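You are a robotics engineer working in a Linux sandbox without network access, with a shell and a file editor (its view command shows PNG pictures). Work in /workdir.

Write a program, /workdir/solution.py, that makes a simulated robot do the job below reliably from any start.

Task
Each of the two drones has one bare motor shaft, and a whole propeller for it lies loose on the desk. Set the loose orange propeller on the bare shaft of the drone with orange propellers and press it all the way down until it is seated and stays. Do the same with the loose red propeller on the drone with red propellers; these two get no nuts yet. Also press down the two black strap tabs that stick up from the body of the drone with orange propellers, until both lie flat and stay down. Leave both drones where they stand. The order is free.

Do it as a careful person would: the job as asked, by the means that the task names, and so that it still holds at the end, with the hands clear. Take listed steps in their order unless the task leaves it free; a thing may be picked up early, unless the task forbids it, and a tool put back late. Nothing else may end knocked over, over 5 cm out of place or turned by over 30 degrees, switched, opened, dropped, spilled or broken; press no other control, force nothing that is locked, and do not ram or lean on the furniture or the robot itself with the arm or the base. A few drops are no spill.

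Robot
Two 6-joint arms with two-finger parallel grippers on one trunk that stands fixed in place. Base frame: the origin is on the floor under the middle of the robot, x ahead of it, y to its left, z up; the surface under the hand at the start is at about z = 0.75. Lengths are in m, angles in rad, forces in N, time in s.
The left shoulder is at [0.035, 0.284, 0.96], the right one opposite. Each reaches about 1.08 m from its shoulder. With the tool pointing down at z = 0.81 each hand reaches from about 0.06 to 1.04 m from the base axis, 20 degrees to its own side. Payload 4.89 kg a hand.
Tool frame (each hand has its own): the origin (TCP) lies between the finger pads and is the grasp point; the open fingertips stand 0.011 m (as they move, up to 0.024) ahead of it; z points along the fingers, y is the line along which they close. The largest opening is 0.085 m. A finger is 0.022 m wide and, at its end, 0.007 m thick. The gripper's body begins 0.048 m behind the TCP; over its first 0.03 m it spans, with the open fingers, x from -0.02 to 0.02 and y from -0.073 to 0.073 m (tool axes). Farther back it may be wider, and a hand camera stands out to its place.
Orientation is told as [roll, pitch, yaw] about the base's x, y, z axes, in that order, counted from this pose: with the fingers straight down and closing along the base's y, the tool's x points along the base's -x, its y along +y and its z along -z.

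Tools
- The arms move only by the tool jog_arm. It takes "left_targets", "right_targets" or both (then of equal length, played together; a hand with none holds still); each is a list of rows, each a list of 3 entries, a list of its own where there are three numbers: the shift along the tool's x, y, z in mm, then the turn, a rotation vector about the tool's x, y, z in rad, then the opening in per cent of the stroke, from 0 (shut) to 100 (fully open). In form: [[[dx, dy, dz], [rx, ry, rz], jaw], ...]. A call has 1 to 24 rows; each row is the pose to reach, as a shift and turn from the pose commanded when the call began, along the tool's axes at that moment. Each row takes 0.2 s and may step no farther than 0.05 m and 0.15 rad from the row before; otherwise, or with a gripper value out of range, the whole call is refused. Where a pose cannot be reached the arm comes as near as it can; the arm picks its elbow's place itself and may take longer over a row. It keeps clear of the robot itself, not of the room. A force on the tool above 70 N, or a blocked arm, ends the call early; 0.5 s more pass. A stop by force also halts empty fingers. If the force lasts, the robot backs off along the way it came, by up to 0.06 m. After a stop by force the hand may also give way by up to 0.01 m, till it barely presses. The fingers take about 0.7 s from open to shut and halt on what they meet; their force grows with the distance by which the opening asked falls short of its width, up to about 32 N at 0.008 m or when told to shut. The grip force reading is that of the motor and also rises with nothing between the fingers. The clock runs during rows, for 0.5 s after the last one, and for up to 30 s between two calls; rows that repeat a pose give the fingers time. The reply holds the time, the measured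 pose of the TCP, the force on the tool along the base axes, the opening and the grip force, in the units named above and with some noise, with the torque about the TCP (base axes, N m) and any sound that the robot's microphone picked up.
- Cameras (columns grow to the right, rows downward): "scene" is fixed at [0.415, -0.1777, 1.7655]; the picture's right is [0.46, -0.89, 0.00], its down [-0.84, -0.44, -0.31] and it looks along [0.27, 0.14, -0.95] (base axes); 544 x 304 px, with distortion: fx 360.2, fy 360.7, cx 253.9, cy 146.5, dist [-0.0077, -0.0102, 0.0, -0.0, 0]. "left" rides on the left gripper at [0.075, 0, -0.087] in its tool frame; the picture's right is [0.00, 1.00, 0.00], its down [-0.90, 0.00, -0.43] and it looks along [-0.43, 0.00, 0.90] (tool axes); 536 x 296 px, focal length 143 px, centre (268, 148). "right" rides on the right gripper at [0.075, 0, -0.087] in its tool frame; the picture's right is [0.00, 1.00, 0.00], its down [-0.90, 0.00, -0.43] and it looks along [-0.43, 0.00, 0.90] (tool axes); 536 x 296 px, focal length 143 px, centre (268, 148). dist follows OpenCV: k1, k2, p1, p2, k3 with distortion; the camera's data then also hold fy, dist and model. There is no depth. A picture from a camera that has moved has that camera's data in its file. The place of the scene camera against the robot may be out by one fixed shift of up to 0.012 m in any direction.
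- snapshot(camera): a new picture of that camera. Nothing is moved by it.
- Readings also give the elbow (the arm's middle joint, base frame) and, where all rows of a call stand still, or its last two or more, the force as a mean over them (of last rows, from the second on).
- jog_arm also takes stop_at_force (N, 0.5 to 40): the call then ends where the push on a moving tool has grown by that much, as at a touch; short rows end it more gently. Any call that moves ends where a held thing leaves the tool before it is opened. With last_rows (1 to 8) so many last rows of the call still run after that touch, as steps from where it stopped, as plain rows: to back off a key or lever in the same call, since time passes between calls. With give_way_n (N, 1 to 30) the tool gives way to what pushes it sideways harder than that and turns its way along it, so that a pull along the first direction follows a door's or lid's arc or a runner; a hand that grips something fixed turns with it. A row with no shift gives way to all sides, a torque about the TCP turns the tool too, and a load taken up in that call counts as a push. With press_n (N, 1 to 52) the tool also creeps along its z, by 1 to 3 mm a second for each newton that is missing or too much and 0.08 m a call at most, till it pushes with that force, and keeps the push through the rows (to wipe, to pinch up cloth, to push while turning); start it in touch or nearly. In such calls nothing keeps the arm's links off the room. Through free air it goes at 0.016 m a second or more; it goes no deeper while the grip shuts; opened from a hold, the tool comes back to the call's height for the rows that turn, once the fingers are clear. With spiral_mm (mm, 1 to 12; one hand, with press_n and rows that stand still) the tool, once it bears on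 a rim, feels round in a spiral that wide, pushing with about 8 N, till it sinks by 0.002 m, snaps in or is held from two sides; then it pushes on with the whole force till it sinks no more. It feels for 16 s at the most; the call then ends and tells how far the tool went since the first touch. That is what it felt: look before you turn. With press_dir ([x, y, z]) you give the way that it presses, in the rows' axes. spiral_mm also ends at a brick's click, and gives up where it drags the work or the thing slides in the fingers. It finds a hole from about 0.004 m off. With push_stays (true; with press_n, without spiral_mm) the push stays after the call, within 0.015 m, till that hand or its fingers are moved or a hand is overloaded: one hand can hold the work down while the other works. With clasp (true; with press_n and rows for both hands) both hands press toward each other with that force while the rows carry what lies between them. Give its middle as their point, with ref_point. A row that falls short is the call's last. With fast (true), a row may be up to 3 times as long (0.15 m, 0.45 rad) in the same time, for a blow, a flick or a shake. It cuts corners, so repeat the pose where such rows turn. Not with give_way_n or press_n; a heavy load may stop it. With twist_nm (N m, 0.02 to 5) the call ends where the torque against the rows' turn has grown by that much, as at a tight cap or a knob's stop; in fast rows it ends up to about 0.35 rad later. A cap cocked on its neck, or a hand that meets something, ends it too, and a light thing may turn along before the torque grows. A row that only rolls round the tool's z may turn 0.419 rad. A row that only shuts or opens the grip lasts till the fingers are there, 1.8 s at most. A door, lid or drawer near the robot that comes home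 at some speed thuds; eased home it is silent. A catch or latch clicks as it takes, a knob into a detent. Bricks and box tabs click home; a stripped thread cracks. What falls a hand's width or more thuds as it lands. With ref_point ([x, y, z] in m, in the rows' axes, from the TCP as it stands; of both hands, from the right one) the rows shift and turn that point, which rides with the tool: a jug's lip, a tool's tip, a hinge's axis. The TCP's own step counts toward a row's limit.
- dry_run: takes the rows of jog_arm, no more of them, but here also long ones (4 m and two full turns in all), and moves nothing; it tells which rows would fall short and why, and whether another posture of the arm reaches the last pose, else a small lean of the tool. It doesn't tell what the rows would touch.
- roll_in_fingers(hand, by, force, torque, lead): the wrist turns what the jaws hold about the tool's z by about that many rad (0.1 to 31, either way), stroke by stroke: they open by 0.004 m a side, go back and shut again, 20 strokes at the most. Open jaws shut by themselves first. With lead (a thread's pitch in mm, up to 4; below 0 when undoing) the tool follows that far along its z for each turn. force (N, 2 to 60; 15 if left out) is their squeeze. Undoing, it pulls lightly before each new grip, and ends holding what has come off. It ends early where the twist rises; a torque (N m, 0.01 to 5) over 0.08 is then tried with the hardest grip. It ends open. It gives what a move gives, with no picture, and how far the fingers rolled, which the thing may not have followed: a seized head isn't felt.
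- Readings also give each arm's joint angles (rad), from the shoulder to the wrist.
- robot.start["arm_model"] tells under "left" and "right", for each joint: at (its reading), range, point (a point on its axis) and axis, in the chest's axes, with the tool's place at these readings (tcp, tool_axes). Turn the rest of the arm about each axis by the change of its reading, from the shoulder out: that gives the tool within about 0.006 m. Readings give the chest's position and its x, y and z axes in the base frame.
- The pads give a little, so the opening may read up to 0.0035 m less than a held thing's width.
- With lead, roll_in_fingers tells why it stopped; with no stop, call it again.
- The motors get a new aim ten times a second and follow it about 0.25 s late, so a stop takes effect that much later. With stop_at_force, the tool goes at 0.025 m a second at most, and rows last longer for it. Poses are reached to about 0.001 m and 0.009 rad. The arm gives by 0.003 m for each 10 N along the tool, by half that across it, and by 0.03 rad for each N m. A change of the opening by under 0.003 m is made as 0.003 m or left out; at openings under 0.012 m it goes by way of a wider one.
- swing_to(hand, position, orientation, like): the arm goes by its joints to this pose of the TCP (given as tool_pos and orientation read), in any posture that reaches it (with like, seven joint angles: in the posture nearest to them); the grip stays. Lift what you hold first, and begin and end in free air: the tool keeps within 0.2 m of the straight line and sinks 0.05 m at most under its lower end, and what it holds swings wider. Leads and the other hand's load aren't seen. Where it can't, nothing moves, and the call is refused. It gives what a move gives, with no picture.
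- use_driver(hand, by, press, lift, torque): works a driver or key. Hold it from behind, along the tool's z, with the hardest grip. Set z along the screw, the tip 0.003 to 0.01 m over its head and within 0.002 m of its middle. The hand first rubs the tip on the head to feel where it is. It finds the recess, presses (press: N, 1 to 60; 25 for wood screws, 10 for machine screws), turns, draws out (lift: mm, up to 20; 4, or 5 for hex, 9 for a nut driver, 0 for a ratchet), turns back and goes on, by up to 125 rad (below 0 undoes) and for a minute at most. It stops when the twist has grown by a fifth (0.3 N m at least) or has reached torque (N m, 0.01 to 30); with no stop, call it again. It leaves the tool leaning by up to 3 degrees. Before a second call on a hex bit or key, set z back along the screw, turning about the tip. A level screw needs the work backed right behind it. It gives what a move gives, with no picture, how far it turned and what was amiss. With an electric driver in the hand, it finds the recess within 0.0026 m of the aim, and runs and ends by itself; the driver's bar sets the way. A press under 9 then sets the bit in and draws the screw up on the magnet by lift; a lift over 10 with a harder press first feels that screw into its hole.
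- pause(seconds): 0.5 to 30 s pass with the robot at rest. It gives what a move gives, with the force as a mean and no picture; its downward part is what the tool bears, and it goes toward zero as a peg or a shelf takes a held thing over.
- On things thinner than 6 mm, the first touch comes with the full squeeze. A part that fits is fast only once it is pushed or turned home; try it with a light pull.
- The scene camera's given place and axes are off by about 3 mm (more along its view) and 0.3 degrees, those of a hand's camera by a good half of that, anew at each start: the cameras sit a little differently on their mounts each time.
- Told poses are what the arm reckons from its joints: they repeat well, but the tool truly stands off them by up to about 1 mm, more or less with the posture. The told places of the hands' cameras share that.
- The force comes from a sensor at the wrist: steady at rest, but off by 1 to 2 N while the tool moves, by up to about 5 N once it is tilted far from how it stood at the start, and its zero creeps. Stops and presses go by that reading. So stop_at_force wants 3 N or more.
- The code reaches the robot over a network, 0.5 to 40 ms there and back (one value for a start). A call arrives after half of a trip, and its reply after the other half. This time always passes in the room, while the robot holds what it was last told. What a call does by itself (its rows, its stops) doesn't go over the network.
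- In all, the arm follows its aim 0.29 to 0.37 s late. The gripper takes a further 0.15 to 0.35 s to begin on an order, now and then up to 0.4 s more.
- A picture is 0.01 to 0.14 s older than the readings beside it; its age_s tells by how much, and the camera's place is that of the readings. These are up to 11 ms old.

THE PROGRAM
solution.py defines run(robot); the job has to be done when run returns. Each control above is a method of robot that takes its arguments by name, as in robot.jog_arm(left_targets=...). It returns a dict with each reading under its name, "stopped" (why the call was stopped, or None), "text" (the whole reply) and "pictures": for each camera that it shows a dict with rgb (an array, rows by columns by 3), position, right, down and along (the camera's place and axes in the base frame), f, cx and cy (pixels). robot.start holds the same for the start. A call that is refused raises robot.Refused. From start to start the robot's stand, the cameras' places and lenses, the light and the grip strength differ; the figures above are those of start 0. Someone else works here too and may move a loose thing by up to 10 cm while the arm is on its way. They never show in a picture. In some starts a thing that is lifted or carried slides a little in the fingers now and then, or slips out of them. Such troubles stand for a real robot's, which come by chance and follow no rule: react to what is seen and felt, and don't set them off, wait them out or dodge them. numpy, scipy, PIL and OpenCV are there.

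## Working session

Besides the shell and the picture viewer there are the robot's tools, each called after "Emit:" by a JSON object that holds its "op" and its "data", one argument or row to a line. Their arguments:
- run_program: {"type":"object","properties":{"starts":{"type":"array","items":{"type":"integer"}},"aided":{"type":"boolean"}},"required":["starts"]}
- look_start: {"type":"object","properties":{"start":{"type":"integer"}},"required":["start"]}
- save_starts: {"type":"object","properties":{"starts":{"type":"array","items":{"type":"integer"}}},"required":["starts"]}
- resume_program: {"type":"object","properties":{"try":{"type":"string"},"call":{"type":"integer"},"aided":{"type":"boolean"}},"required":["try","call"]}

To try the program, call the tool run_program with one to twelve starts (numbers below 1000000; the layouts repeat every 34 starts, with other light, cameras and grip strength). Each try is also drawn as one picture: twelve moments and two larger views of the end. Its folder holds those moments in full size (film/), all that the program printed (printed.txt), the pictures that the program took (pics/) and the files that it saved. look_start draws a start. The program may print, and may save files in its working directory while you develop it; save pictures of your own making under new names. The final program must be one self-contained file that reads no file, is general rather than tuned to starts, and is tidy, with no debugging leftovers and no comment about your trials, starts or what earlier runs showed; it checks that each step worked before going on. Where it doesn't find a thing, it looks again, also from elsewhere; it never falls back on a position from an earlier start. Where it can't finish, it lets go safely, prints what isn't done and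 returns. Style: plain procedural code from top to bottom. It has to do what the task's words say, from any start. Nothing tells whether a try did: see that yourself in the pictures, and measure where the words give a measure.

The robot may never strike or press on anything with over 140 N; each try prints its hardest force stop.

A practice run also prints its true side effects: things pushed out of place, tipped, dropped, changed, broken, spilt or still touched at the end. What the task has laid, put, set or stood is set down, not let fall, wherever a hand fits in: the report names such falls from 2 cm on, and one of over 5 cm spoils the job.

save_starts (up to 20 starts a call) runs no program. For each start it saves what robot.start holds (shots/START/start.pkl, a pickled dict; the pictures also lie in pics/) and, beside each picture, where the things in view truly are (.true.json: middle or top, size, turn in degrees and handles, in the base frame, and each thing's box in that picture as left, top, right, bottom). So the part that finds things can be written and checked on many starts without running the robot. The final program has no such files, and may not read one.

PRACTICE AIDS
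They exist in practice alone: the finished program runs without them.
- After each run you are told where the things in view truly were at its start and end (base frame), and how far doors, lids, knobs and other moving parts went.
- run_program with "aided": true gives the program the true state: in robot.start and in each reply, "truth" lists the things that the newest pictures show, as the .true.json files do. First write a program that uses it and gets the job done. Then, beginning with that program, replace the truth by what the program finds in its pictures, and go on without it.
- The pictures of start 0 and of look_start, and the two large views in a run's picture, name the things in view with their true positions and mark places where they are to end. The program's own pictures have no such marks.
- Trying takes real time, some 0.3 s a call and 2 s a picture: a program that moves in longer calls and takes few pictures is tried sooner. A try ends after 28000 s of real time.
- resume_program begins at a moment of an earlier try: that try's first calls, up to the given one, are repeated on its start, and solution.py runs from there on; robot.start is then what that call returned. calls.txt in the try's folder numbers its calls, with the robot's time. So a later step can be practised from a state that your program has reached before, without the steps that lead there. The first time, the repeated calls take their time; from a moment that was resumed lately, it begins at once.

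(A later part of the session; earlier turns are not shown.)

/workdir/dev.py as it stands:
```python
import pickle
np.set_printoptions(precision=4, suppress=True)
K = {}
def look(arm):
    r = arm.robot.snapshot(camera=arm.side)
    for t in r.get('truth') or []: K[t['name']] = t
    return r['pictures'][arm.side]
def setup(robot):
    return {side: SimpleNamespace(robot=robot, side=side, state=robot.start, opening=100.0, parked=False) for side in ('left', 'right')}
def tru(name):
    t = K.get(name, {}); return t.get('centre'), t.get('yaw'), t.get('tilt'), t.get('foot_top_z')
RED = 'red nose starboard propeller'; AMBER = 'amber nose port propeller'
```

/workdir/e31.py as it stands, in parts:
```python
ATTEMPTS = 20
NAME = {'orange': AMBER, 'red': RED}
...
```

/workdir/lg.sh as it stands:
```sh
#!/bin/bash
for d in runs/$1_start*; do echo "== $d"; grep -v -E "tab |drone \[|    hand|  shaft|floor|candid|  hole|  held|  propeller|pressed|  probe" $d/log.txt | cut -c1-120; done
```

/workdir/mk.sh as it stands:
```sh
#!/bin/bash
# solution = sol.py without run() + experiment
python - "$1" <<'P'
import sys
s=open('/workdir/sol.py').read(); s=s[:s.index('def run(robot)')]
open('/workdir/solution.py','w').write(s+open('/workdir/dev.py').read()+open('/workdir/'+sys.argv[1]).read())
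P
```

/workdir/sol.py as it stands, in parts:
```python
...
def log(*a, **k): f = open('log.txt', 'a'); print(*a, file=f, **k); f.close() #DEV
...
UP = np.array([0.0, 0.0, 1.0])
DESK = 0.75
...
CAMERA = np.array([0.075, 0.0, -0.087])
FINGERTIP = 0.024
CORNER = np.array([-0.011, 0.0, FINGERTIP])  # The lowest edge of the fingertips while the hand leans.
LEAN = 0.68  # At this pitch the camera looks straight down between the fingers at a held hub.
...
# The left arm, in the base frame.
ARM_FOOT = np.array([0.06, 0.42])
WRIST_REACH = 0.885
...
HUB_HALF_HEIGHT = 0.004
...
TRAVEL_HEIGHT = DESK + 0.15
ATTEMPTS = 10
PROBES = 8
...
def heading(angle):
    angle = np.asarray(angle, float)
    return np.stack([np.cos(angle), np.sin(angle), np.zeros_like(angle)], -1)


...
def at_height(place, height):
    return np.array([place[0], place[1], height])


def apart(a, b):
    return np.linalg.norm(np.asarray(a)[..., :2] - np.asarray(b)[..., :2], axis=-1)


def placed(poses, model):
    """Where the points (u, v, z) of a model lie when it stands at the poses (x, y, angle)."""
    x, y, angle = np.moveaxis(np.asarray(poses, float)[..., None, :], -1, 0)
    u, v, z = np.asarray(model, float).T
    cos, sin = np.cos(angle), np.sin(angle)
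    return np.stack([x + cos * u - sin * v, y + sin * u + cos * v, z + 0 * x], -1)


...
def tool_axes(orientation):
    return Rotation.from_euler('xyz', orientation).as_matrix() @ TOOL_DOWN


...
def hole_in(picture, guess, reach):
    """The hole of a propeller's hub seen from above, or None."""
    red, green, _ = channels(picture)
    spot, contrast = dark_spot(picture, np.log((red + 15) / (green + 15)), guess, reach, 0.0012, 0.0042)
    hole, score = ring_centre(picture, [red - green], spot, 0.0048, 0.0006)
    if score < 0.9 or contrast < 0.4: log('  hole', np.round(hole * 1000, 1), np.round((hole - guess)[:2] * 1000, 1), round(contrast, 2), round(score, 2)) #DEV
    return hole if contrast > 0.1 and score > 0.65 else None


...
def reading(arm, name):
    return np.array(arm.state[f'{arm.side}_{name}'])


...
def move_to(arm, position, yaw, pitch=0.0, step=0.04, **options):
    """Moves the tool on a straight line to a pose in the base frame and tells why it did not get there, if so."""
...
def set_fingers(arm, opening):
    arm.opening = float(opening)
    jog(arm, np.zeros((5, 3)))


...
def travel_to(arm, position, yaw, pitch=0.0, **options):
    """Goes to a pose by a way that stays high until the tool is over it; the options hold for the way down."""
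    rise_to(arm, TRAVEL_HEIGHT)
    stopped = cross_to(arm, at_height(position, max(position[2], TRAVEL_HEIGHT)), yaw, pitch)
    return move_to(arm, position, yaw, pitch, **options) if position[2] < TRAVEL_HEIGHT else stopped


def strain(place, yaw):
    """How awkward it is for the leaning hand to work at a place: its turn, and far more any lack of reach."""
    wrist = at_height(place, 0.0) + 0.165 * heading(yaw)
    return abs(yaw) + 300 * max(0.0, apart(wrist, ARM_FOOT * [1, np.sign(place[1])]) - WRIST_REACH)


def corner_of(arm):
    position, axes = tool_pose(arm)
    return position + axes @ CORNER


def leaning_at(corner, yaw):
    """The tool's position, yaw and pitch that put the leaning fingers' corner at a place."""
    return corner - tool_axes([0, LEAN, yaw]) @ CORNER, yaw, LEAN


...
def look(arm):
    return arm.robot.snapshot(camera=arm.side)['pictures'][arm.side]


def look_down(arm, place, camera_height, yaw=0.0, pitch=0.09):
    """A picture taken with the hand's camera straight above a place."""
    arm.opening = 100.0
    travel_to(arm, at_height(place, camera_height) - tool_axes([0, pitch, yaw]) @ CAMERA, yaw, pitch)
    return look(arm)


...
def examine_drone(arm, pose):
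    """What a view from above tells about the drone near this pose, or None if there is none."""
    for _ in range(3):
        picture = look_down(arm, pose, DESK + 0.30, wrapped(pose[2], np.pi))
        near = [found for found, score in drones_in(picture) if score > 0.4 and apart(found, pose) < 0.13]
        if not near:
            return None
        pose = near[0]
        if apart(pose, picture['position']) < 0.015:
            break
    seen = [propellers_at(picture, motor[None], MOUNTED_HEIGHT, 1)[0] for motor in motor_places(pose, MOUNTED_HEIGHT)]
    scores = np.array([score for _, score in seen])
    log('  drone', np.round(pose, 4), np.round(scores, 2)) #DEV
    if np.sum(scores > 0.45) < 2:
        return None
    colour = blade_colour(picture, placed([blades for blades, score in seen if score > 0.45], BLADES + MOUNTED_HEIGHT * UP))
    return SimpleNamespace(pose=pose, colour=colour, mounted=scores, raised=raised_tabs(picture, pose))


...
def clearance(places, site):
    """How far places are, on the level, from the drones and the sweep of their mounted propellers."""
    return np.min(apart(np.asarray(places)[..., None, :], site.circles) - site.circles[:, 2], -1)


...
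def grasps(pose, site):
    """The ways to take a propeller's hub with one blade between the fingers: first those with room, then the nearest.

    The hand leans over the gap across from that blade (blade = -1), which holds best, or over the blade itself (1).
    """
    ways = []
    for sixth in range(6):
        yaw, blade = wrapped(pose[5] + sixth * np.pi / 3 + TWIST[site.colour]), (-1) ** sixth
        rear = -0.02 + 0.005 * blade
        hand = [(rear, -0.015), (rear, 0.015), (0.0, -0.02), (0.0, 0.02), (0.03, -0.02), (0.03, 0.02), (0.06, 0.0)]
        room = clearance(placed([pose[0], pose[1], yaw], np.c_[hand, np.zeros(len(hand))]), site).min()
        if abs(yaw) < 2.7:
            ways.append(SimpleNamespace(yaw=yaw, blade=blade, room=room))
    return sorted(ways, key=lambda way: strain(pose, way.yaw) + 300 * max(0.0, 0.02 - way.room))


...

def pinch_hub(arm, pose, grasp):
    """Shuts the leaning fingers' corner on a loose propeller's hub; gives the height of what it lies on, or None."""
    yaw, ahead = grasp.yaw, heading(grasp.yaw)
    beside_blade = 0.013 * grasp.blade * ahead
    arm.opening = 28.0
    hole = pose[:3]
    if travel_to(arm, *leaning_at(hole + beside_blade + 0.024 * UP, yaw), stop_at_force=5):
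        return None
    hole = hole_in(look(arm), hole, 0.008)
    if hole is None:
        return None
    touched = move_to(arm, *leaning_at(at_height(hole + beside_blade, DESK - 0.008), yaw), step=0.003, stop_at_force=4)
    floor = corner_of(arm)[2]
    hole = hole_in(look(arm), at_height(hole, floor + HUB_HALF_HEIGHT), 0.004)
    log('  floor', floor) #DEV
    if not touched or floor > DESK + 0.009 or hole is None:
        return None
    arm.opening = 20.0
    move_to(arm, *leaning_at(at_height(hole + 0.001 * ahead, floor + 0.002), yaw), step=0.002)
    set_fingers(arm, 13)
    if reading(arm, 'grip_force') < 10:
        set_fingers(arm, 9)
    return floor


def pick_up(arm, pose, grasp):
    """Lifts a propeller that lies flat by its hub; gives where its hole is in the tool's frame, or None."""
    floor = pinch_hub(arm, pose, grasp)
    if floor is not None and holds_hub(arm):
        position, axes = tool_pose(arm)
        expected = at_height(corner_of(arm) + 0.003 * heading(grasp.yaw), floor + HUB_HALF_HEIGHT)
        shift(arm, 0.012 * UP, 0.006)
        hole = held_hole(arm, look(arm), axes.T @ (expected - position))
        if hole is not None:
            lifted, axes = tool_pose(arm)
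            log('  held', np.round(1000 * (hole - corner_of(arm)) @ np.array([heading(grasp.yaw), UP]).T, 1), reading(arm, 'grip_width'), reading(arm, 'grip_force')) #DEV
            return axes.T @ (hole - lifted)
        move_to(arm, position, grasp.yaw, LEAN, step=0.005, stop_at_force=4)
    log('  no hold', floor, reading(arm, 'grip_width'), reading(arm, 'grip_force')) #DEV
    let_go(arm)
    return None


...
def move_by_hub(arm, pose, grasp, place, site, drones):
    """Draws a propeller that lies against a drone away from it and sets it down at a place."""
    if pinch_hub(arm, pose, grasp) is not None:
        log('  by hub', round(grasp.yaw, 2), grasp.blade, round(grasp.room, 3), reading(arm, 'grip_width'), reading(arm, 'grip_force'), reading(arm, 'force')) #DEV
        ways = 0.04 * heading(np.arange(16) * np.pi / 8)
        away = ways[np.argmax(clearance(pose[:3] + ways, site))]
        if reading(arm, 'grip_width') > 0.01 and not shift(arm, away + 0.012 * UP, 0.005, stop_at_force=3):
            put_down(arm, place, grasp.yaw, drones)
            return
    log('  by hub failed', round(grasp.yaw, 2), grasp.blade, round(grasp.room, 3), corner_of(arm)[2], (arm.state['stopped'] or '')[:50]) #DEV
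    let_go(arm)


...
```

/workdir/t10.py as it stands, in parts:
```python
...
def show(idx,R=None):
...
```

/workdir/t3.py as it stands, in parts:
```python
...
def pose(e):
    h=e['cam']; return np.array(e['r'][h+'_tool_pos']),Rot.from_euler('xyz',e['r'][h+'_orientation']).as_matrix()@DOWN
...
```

View /workdir/view/a.png

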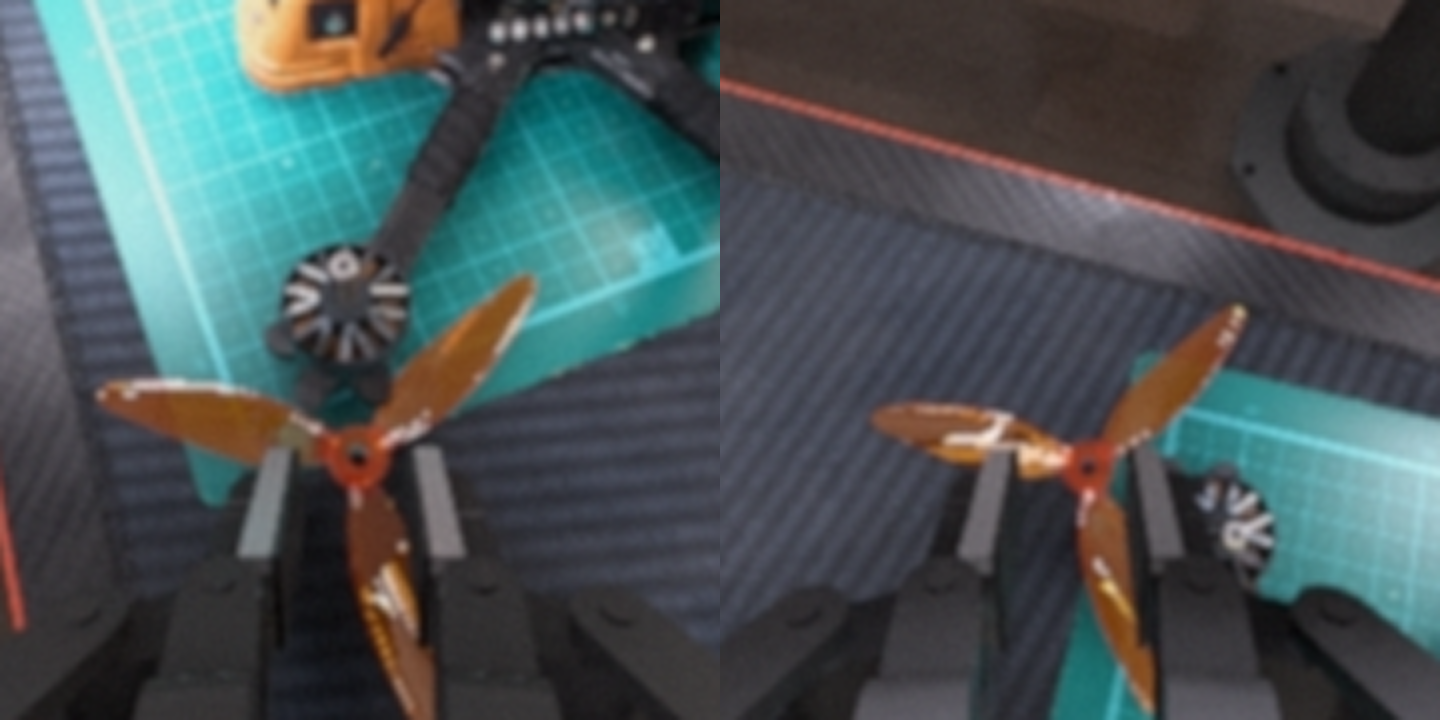

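```bash
cd /workdir && cat > ed.py <<'E'
s=open('/workdir/sol.py').read()
def rep(a,b,new):
    global s
    i=s.index(a); j=s.index(b,i) if b else len(s)
    s=s[:i]+new+s[j:]
def sub(a,b):
    global s
    assert s.count(a)==1,(a,s.count(a)); s=s.replace(a,b)
def save(): open('/workdir/sol.py','w').write(s)
E
python - <<'P'
from ed import *
rep('def strain','def corner_of','''def overreach(position, yaw, pitch):
    """The level vector by which a pose of the tool lies beyond the reach of the arm on its side."""
    wrist = at_height(position + tool_axes([0, pitch, yaw]) @ WRIST - np.array([ARM_FOOT[0], np.copysign(ARM_FOOT[1], position[1]), 0]), 0.0)
    return wrist * max(0.0, 1 - WRIST_REACH / np.linalg.norm(wrist))


def strain(place, yaw):
    """How awkward it is for the leaning hand to work at a place: its turn, and far more any lack of reach."""
    return abs(yaw) + 300 * np.linalg.norm(overreach(*leaning_at(at_height(place, DESK), yaw)))


''')
sub('''    wrist = at_height(position + tool_axes([0, pitch, yaw]) @ WRIST - np.array([ARM_FOOT[0], np.copysign(ARM_FOOT[1], position[1]), 0]), 0.0)
''','''    foot = ARM_FOOT * [1, np.copysign(1, position[1]), 1]
    wrist = at_height(position + tool_axes([0, pitch, yaw]) @ WRIST - foot, 0.0)
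''')
sub("ARM_FOOT = np.array([0.06, 0.42])","ARM_FOOT = np.array([0.06, 0.42, 0.96])")
sub("FINGERTIP = 0.024\n","WRIST = np.array([0.0, 0.0, -0.242])\nFINGERTIP = 0.024\n")
sub('''    """A picture taken with the hand's camera straight above a place."""
    arm.opening = 100.0
    travel_to(arm, at_height(place, camera_height) - tool_axes([0, pitch, yaw]) @ CAMERA, yaw, pitch)
''','''    """A picture taken with the hand's camera straight above a place, or as near to that as the arm reaches."""
    position = at_height(place, camera_height) - tool_axes([0, pitch, yaw]) @ CAMERA
    arm.opening = 100.0
    travel_to(arm, position - overreach(position, yaw, pitch), yaw, pitch)
''')
sub('''        pose = near[0]
        if apart(pose, picture['position']) < 0.015:
''','''        aim, pose = pose, near[0]
        if apart(pose, aim) < 0.015:
''')
sub("contrast > 0.1 and score > 0.65","contrast > 0.05 and score > 0.65")
sub('''        rear = -0.02 + 0.005 * blade
        hand = [(rear, -0.015), (rear, 0.015), (0.0, -0.02), (0.0, 0.02), (0.03, -0.02), (0.03, 0.02), (0.06, 0.0)]
        room = clearance(placed([pose[0], pose[1], yaw], np.c_[hand, np.zeros(len(hand))]), site).min()
''','''        outline = [(ahead, side * half_width, 0.0) for side in (-1, 1)
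                   for ahead, half_width in ((-0.017 + 0.006 * blade, 0.015), (0.005, 0.024), (0.03, 0.03), (0.06, 0.0))]
        room = clearance(placed([pose[0], pose[1], yaw], outline), site).min()
''')
sub("ATTEMPTS = 10","ATTEMPTS = 16")
save()
P
sed -i 's/^ATTEMPTS = 20/ATTEMPTS = 30/' e31.py; ./mk.sh e31.py; python - <<'P'
import sys; sys.path.insert(0,'/workdir')
from solution import *
for p,y in [((0.769,0.332),0.038),((0.751,-0.43),-0.76),((0.765,0.159),0.616),((0.87,0.33),0.04),((0.87,0.33),1.3)]: print(p,y,strain(np.array(p),y))
P
```

```text
(0.769, 0.332) 0.038 0.038
(0.751, -0.43) -0.76 0.76
(0.765, 0.159) 0.616 0.616
(0.87, 0.33) 0.04 26.195333424459093
(0.87, 0.33) 1.3 1.3
```

Emit:
{"op": "run_program", "data": {
  "starts": [2,3],
  "aided": true
}}

```text
start 2: the program ran to its end; ended at 1084 s after 642 calls; force stops 0; side effects: amber drone was pushed out of place; red drone prop2 was pushed out of place; picture: runs/044_start2/film.png
truly, at the start (base frame, m): amber drone nose port motor middle [0.745, -0.205, 0.776], turned to -0.0 degrees (shut 0.0, open 360.0); red drone nose starboard motor middle [0.765, 0.209, 0.776], turned to 0.0 degrees (shut 0.0, open 360.0); amber drone nose strap tab middle [0.839, -0.075, 0.808], turned to 70.0 degrees (shut 0.0, open 70.0); amber drone tail strap tab middle [0.864, -0.201, 0.817], turned to 70.0 degrees (shut 0.0, open 70.0); amber nose port propeller middle [0.75, -0.396, 0.757], turned -90.0 degrees; red drone nose strap tab middle [0.827, 0.147, 0.796], turned to -0.0 degrees (shut 0.0, open 70.0); red drone nose battery strap middle [0.822, 0.122, 0.79], slid to -0.0 (shut -0.003, open 0.003); red nose port propeller middle [0.74, 0.019, 0.786], turned -89.0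 degrees; amber drone nose battery strap middle [0.831, -0.13, 0.797], slid to -0.0 (shut -0.003, open 0.003); red drone nose port motor middle [0.736, 0.031, 0.775], turned to 0.3 degrees (shut 0.0, open 360.0); red-propeller drone middle [0.817, 0.109, 0.777], turned -99.0 degrees; amber-propeller drone middle [0.825, -0.126, 0.777], turned -99.0 degrees; red drone tail battery strap middle [0.861, 0.09, 0.792], slid to -0.0 (shut -0.003, open 0.003); amber tail port propeller middle [0.868, -0.221, 0.788], turned -90.0 degrees; red drone tail strap tab middle [0.857, 0.065, 0.797], turned to -0.0 degrees (shut 0.0, open 70.0); red nose starboard propeller middle [0.763, 0.371, 0.754], turned -90.0 degrees
truly, at the end (base frame, m): amber drone nose port motor middle [0.683, -0.128, 0.777], turned to -44.9 degrees (shut 0.0, open 360.0); red drone nose starboard motor middle [0.755, 0.202, 0.776], turned to 30.8 degrees (shut 0.0, open 360.0); amber drone nose strap tab middle [0.832, -0.066, 0.808], turned to 70.0 degrees (shut 0.0, open 70.0); amber drone tail strap tab middle [0.789, -0.185, 0.817], turned to 65.4 degrees (shut 0.0, open 70.0); drone video goggles middle [0.793, -0.592, 0.801], turned -20.0 degrees; red nose starboard propeller middle [0.756, 0.19, 0.786], turned -47.0 degrees; amber tail port propeller middle [0.779, -0.206, 0.787], turned -116.0 degrees; amber drone tail port motor middle [0.785, -0.216, 0.775], turned to 4.6 degrees (shut 0.0, open 360.0); amber nose port propeller middle [0.671, -0.139, 0.789], turned -137.0 degrees; padded pouch middle [0.92, -0.377, 0.77]; tied strap bundle middle [0.88, 0.247, 0.77], turned -88.0 degrees
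truly, parts that move: amber drone nose port motor turns from 0 (shut) to 360 (open) degrees: -0 at the start, -44.9 to -0 on the way, -44.9 at the end; red drone nose starboard motor turns from 0 (shut) to 360 (open) degrees: 0 at the start, 0 to 32.9 on the way, 30.8 at the end; amber drone nose strap tab turns from 0 (shut) to 70 (open) degrees: 70 at the start, 70 to 70 on the way, 70 at the end; amber drone tail strap tab turns from 0 (shut) to 70 (open) degrees: 70 at the start, 64.9 to 70 on the way, 65.4 at the end; red drone nose strap tab turns from 0 (shut) to 70 (open) degrees: -0 at the start, -0 to -0 on the way, -0 at the end; red drone nose battery strap slides from -3 (shut) to 3 (open) mm: -0 at the start, -0 to -0 on the way, -0 at the end; amber drone nose battery strap slides from -3 (shut) to 3 (open) mm: -0 at the start, -0 to -0 on the way, 0 at the end; red drone nose port motor turns from 0 (shut) to 360 (open) degrees: 0.3 at the start, 0.3 to 54.7 on the way, 54.1 at the end
orange True 0
red True 0

start 3: the program ran to its end; ended at 1028 s after 592 calls; force stops 0; side effects: none; picture: runs/044_start3/film.png
truly, at the start (base frame, m): amber drone nose port motor middle [0.695, -0.205, 0.776], turned to -0.0 degrees (shut 0.0, open 360.0); red drone nose starboard motor middle [0.715, 0.209, 0.776], turned to 0.0 degrees (shut 0.0, open 360.0); amber drone nose strap tab middle [0.789, -0.075, 0.808], turned to 70.0 degrees (shut 0.0, open 70.0); amber drone tail strap tab middle [0.814, -0.201, 0.817], turned to 70.0 degrees (shut 0.0, open 70.0); red drone nose strap tab middle [0.777, 0.147, 0.796], turned to -0.0 degrees (shut 0.0, open 70.0); red drone nose battery strap middle [0.772, 0.122, 0.79],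 slid to -0.0 (shut -0.003, open 0.003); red-propeller drone middle [0.767, 0.109, 0.777], turned -99.0 degrees; red tail starboard propeller middle [0.844, 0.199, 0.786], turned -90.0 degrees; tied strap bundle middle [0.831, 0.247, 0.77], turned -88.0 degrees; red drone tail starboard motor middle [0.847, 0.187, 0.776], turned to -0.3 degrees (shut 0.0, open 360.0); red drone tail battery strap middle [0.811, 0.09, 0.792], slid to -0.0 (shut -0.003, open 0.003); red nose starboard propeller middle [0.713, 0.371, 0.754], turned -90.0 degrees; red nose port propeller middle [0.69, 0.019, 0.786], turned -89.0 degrees; red drone tail strap tab middle [0.807, 0.065, 0.797], turned to -0.0 degrees (shut 0.0, open 70.0); red drone nose port motor middle [0.686, 0.031, 0.775], turned to 0.3 degrees (shut 0.0, open 360.0); red drone power socket middle [0.865, 0.099, 0.807], turned to 8.0 degrees (shut -15.0, open 45.0)
truly, at the end (base frame, m): amber drone nose port motor middle [0.694, -0.207, 0.776], turned to 12.0 degrees (shut 0.0, open 360.0); red drone nose starboard motor middle [0.71, 0.203, 0.776], turned to 16.4 degrees (shut 0.0, open 360.0); amber drone nose strap tab middle [0.787, -0.075, 0.808], turned to 70.0 degrees (shut 0.0, open 70.0); amber drone tail strap tab middle [0.814, -0.201, 0.817], turned to 70.0 degrees (shut 0.0, open 70.0); drone video goggles middle [0.743, -0.592, 0.801], turned -20.0 degrees; amber nose port propeller middle [0.709, -0.202, 0.787], turned 17.0 degrees; red nose starboard propeller middle [0.711, 0.191, 0.785], turned -48.0 degrees; padded pouch middle [0.87, -0.377, 0.77]; amber tail port propeller middle [0.818, -0.221, 0.788], turned -89.0 degrees; tied strap bundle middle [0.824, 0.25, 0.77], turned -94.0 degrees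; yellow battery black lead middle [0.893, 0.498, 0.758]; amber drone tail port motor middle [0.827, -0.228, 0.776], turned to 0.0 degrees (shut 0.0, open 360.0); yellow battery red lead middle [0.901, 0.499, 0.762]; yellow battery plug middle [0.899, 0.424, 0.754], turned -180.0 degrees; red drone nose strap tab middle [0.771, 0.142, 0.796], turned to -0.0 degrees (shut 0.0, open 70.0); yellow battery middle [0.895, 0.6, 0.768], turned -90.0 degrees
truly, parts that move: amber drone nose port motor turns from 0 (shut) to 360 (open) degrees: -0 at the start, -3.5 to 12 on the way, 12 at the end; red drone nose starboard motor turns from 0 (shut) to 360 (open) degrees: 0 at the start, 0 to 16.4 on the way, 16.4 at the end; amber drone nose strap tab turns from 0 (shut) to 70 (open) degrees: 70 at the start, 70 to 70 on the way, 70 at the end; amber drone tail strap tab turns from 0 (shut) to 70 (open) degrees: 70 at the start, 70 to 70 on the way, 70 at the end; red drone nose strap tab turns from 0 (shut) to 70 (open) degrees: -0 at the start, -0 to -0 on the way, -0 at the end; red drone nose battery strap slides from -3 (shut) to 3 (open) mm: -0 at the start, -1 to -0 on the way, -1 at the end; red drone tail starboard motor turns from 0 (shut) to 360 (open) degrees: -0.3 at the start, -1.7 to -0.2 on the way, -1.5 at the end; red drone tail battery strap slides from -3 (shut) to 3 (open) mm: -0 at the start, -0 to -0 on the way, 0 at the end
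orange False 0
red True 0
```

```bash
cd /workdir && ./lg.sh 044
```

```text
== runs/044_start2
DROP (0.036, 0.003) orange ([0.746, -0.257, 0.758], -97.0, 5)
  tilted [ 0.745 -0.243  0.761] 5 0.84 3
  by hub -1.97 1 0.006 0.013 17.6 [-1.  -1.1  4.3]
  by hub failed -1.97 1 0.006 0.7607612551992048 stopped in row 5 (right hand): the held thing left
  tilted [ 0.75  -0.248  0.76 ] 2 0.82 3
  by hub 0.23 1 0.002 0.0133 18.3 [0.2 0.  1.8]
DROP (0.024, 0.019) orange ([0.759, -0.243, 0.767], -89.0, 25)
  tilted [ 0.754 -0.228  0.774] 22 0.69 3
  blade [ 0.755 -0.275  0.766] taken 0.7782 0.0014 [ 0.8 -2.2  3.2] 13.7
  set down [ 0.7484 -0.4295  0.7781] 0.0014 : the force on the t
  DRONE MOVED [-0.003  0.002 -0.087]
DROP (0.012, -0.003) orange ([0.731, -0.224, 0.777], -103.0, 26)
  tilted [ 0.731 -0.209  0.786] 27 0.81 3
  blade [ 0.722 -0.251  0.764] taken 0.7774 0.0014 [-0.5 -1.2  0.4] 36.7
  set down [ 0.7217 -0.2509  0.8001] 0.0014  the force on the to
  DRONE MOVED [-0.025  0.012 -0.406]
  tilted [ 0.712 -0.189  0.759] 1 0.66 3
  blade [ 0.667 -0.172  0.76 ] taken 0.7938 0.0 [ 1.  -0.5 -0.3] 36.0
  set down [ 0.7032 -0.3656  0.7771] 0.0 : the force on the t
  DRONE MOVED [-0.005  0.     0.095]
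  tilted [ 0.713 -0.19   0.76 ] 3 0.7 3
  blade [ 0.723 -0.237  0.758] taken 0.7812 0.0086 [-1.4 -2.3  4.1] 22.3
  set down [ 0.7221 -0.2374  0.8049] 0.0068  the held thing left
  tilted [ 0.714 -0.19   0.759] 2 0.67 3
  by hub -2.57 -1 0.003 0.0137 15.3 [ 0.8 -1.6  1.7]
DROP (0.001, 0.0005) orange ([0.681, -0.162, 0.792], -139.0, 48)
  tilted [ 0.69  -0.154  0.799] 51 0.71 3
  blade [ 0.664 -0.178  0.766] taken 0.7771 0.0014 [ 0.5 -1.1  0.2] 36.3
  set down [ 0.723  -0.4063  0.7772] 0.0014 : the force on the t
  DRONE MOVED [-0.005  0.008 -0.136]
  press 20 corner -16.7 True 0.0137
DROP (0.034, 0.001) red ([0.768, 0.228, 0.757], -57.0, 3)
  tilted [0.768 0.24  0.754] 5 0.76 3
  by hub 1.65 1 0.007 0.0137 18.2 [0.7 1.6 3.7]
DROP (0.028, 0.012) red ([0.742, 0.229, 0.772], -58.0, 31)
  tilted [0.742 0.242 0.765] 45 0.71 3
  by hub 1.62 1 0.009 0.0151 17.3 [0.7 1.7 1.3]
  DRONE MOVED [ 0.002 -0.004 -0.03 ]
DROP (0.003, -0.004) red ([0.792, 0.219, 0.768], -62.0, 25)
  tilted [0.794 0.23  0.763] 42 0.72 3
  by hub failed 0.73 -1 0.003 0.7865546884313721 
  tilted [0.795 0.23  0.761] 39 0.71 3
  by hub failed 0.71 -1 0.003 0.7846412690655807 
  tilted [0.795 0.23  0.762] 38 0.71 3
  by hub failed 0.72 -1 0.003 0.7853022672563974 
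  tilted [0.794 0.231 0.766] 43 0.71 3
  blade [0.799 0.278 0.772] taken 0.7854 0.0036 [ 2.8  1.5 11.2] 39.3
  set down [0.8004 0.2788 0.7886] 0.0011 the force on the too
  tilted [0.778 0.235 0.754] 5 0.7 3
  by hub 1.38 1 0.008 0.0137 22.3 [0.2 1.9 1.1]
DROP (0.001, 0.0005) red ([0.77, 0.2, 0.805], -49.0, 45)
  tilted [0.769 0.21  0.797] 50 0.7 3
  blade [0.777 0.24  0.76 ] taken 0.7772 0.0011 [0.5 0.3 1.7] 12.7
  set down [0.7762 0.4076 0.774 ] 0.0011  the force on the to
  DRONE MOVED [-0.004  0.004  0.11 ]
  press 20 corner -17.4 True 0.0137
== runs/044_start3
DROP (0.028, 0.003) orange ([0.69, -0.249, 0.762], -85.0, 15)
  tilted [ 0.691 -0.236  0.766] 21 0.81 3
  STOP stopped in row 8 (right hand): the held thing left the tool; the commanded pose is now the measured one [ 0.6868 
  by hub -1.77 1 0.008 0.0183 27.6 [ 1.1 -1.2  1.7]
DROP (0.029, -0.016) orange ([0.677, -0.242, 0.762], -98.0, 15)
  tilted [ 0.681 -0.226  0.762] 23 0.71 3
  by hub -2.0 1 0.008 0.0136 15.8 [ 1.6 -1.1  0.9]
  DRONE MOVED [ 0.002  0.002 -0.056]
DROP (-0.018, -0.012) orange ([0.664, -0.159, 0.763], 131.0, 10)
  tilted [ 0.674 -0.173  0.771] 5 0.78 3
  by hub 2.0 1 0.002 0.0136 15.8 [0.3 0.5 0.9]
  DRONE MOVED [-0.002  0.001  0.084]
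DROP (0.001, 0.0005) orange ([0.724, -0.215, 0.759], 71.0, 178)
  tilted [ 0.721 -0.233  0.76 ] 3 0.79 3
  by hub -2.16 -1 0.008 0.0136 16.9 [ 1.9 -0.7  1.2]
  press 20 corner -15.6 False 0.0136
  press 30 corner -17.6 False 0.0136
  tilted [ 0.701 -0.201  0.781] 13 0.78 3
  fingertips [-0.0008 -0.0001  0.    ] 0.7892 0.0087
  press 20 corner -9.7 False 0.0096
  press 30 corner -9.7 False 0.0065
  STOP stopped in row 4 (right hand): the held thing left the tool; the commanded pose is now the measured one [ 0.697  
  tilted [ 0.694 -0.201  0.792] 9 0.78 3
  fingertips [ 0.0004 -0.0007  0.    ] 0.7883 0.0087
  press 20 corner -10.0 False 0.0093
  press 30 corner -10.2 False 0.0093
  tilted [ 0.692 -0.202  0.791] 6 0.79 3
  fingertips [ 0.     -0.0028  0.    ] 0.7887 0.0087
  press 20 corner -9.6 False 0.0059
  press 30 corner -9.7 False 0.0059
  STOP stopped in row 4 (right hand): the held thing left the tool; the commanded pose is now the measured one [ 0.6955 
DROP (0.027, -0.01) red ([0.724, 0.227, 0.759], -62.0, 8)
  tilted [0.726 0.237 0.759] 14 0.76 3
  by hub failed 1.53 1 0.005 0.7822896217426293 
  tilted [0.726 0.237 0.759] 13 0.76 3
  by hub 1.53 1 0.005 0.0124 16.7 [2.  2.9 3.9]
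  by hub failed 1.53 1 0.005 0.7553616730417922 stopped in row 3 (left hand): the force on the too
  DRONE MOVED [ 0.001 -0.004  0.022]
  tilted [0.728 0.232 0.758] 5 0.8 3
  by hub 1.44 1 0.006 0.0136 15.7 [3.1 1.3 1.4]
DROP (0.026, -0.001) red ([0.715, 0.221, 0.766], -55.0, 20)
  tilted [0.717 0.23  0.764] 25 0.73 3
  by hub failed 1.68 1 0.005 0.7521346580993179 stopped in row 15 (left hand): the force on the to
  tilted [0.717 0.23  0.766] 20 0.74 3
  by hub failed 1.69 1 0.006 0.7895021830754807 
  tilted [0.717 0.23  0.763] 22 0.75 3
  by hub failed 1.68 1 0.006 0.7871281659164274 
  tilted [0.717 0.23  0.764] 25 0.73 3
  blade [0.725 0.274 0.746] taken 0.7766 0.0136 [1.3 0.7 3.1] 26.7
  set down [0.7299 0.4211 0.7739] 0.0136 
DROP (-0.012, 0.001) red ([0.74, 0.18, 0.765], -55.0, 20)
  tilted [0.74  0.189 0.766] 26 0.65 3
  blade [0.748 0.237 0.767] taken 0.7808 0.0065 [1.2 1.6 6.4] 14.7
  set down [0.7288 0.424  0.7822] 0.0012  the force on the to
DROP (0.001, 0.0005) red ([0.713, 0.198, 0.805], -45.0, 45)
  tilted [0.713 0.206 0.797] 45 0.68 3
  blade [0.718 0.24  0.763] taken 0.7764 0.0012 [ 0.2 -0.9  2.5] 19.4
  set down [0.726  0.4104 0.7737] 0.0012 
  DRONE MOVED [-0.005 -0.001  0.009]
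  press 20 corner -17.9 True 0.0136
```

```bash
cd /workdir && python - <<'P'
from ed import *
rep('def pinch_hub','def pick_up','''def pinch_hub(arm, pose, grasp, needs_hole):
    """Shuts the leaning fingers' corner on a loose propeller's hub; gives the height of what it lies on, or None.

    The hand steers by the hub's hole. Unless it needs that, it keeps to the pose where the hole does not show.
    """
    yaw, ahead = grasp.yaw, heading(grasp.yaw)
    beside_blade = 0.013 * grasp.blade * ahead
    arm.opening = 28.0
    if travel_to(arm, *leaning_at(pose[:3] + beside_blade + 0.024 * UP, yaw), stop_at_force=5):
        return None
    hole = hole_in(look(arm), pose[:3], 0.008)
    if hole is None and needs_hole:
        return None
    hub = pose[:3] if hole is None else hole
    touched = move_to(arm, *leaning_at(at_height(hub + beside_blade, DESK - 0.008), yaw), step=0.003, stop_at_force=4)
    floor = corner_of(arm)[2]
    hole = hole_in(look(arm), at_height(hub, floor + HUB_HALF_HEIGHT), 0.004)
    log('  floor', floor) #DEV
    if not touched or floor > DESK + 0.009 or hole is None and needs_hole:
        return None
    hub = hub if hole is None else hole
    arm.opening = 20.0
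    move_to(arm, *leaning_at(at_height(hub + 0.001 * ahead, floor + 0.002), yaw), step=0.002)
    set_fingers(arm, 13)
    if reading(arm, 'grip_force') < 10:
        set_fingers(arm, 9)
    return floor


''')
sub("floor = pinch_hub(arm, pose, grasp)","floor = pinch_hub(arm, pose, grasp, needs_hole=True)")
sub("if pinch_hub(arm, pose, grasp) is not None:","if pinch_hub(arm, pose, grasp, needs_hole=False) is not None:")
save()
P
cp sol.py solution.py; python -c "import solution"
```

```text
(no output)
```

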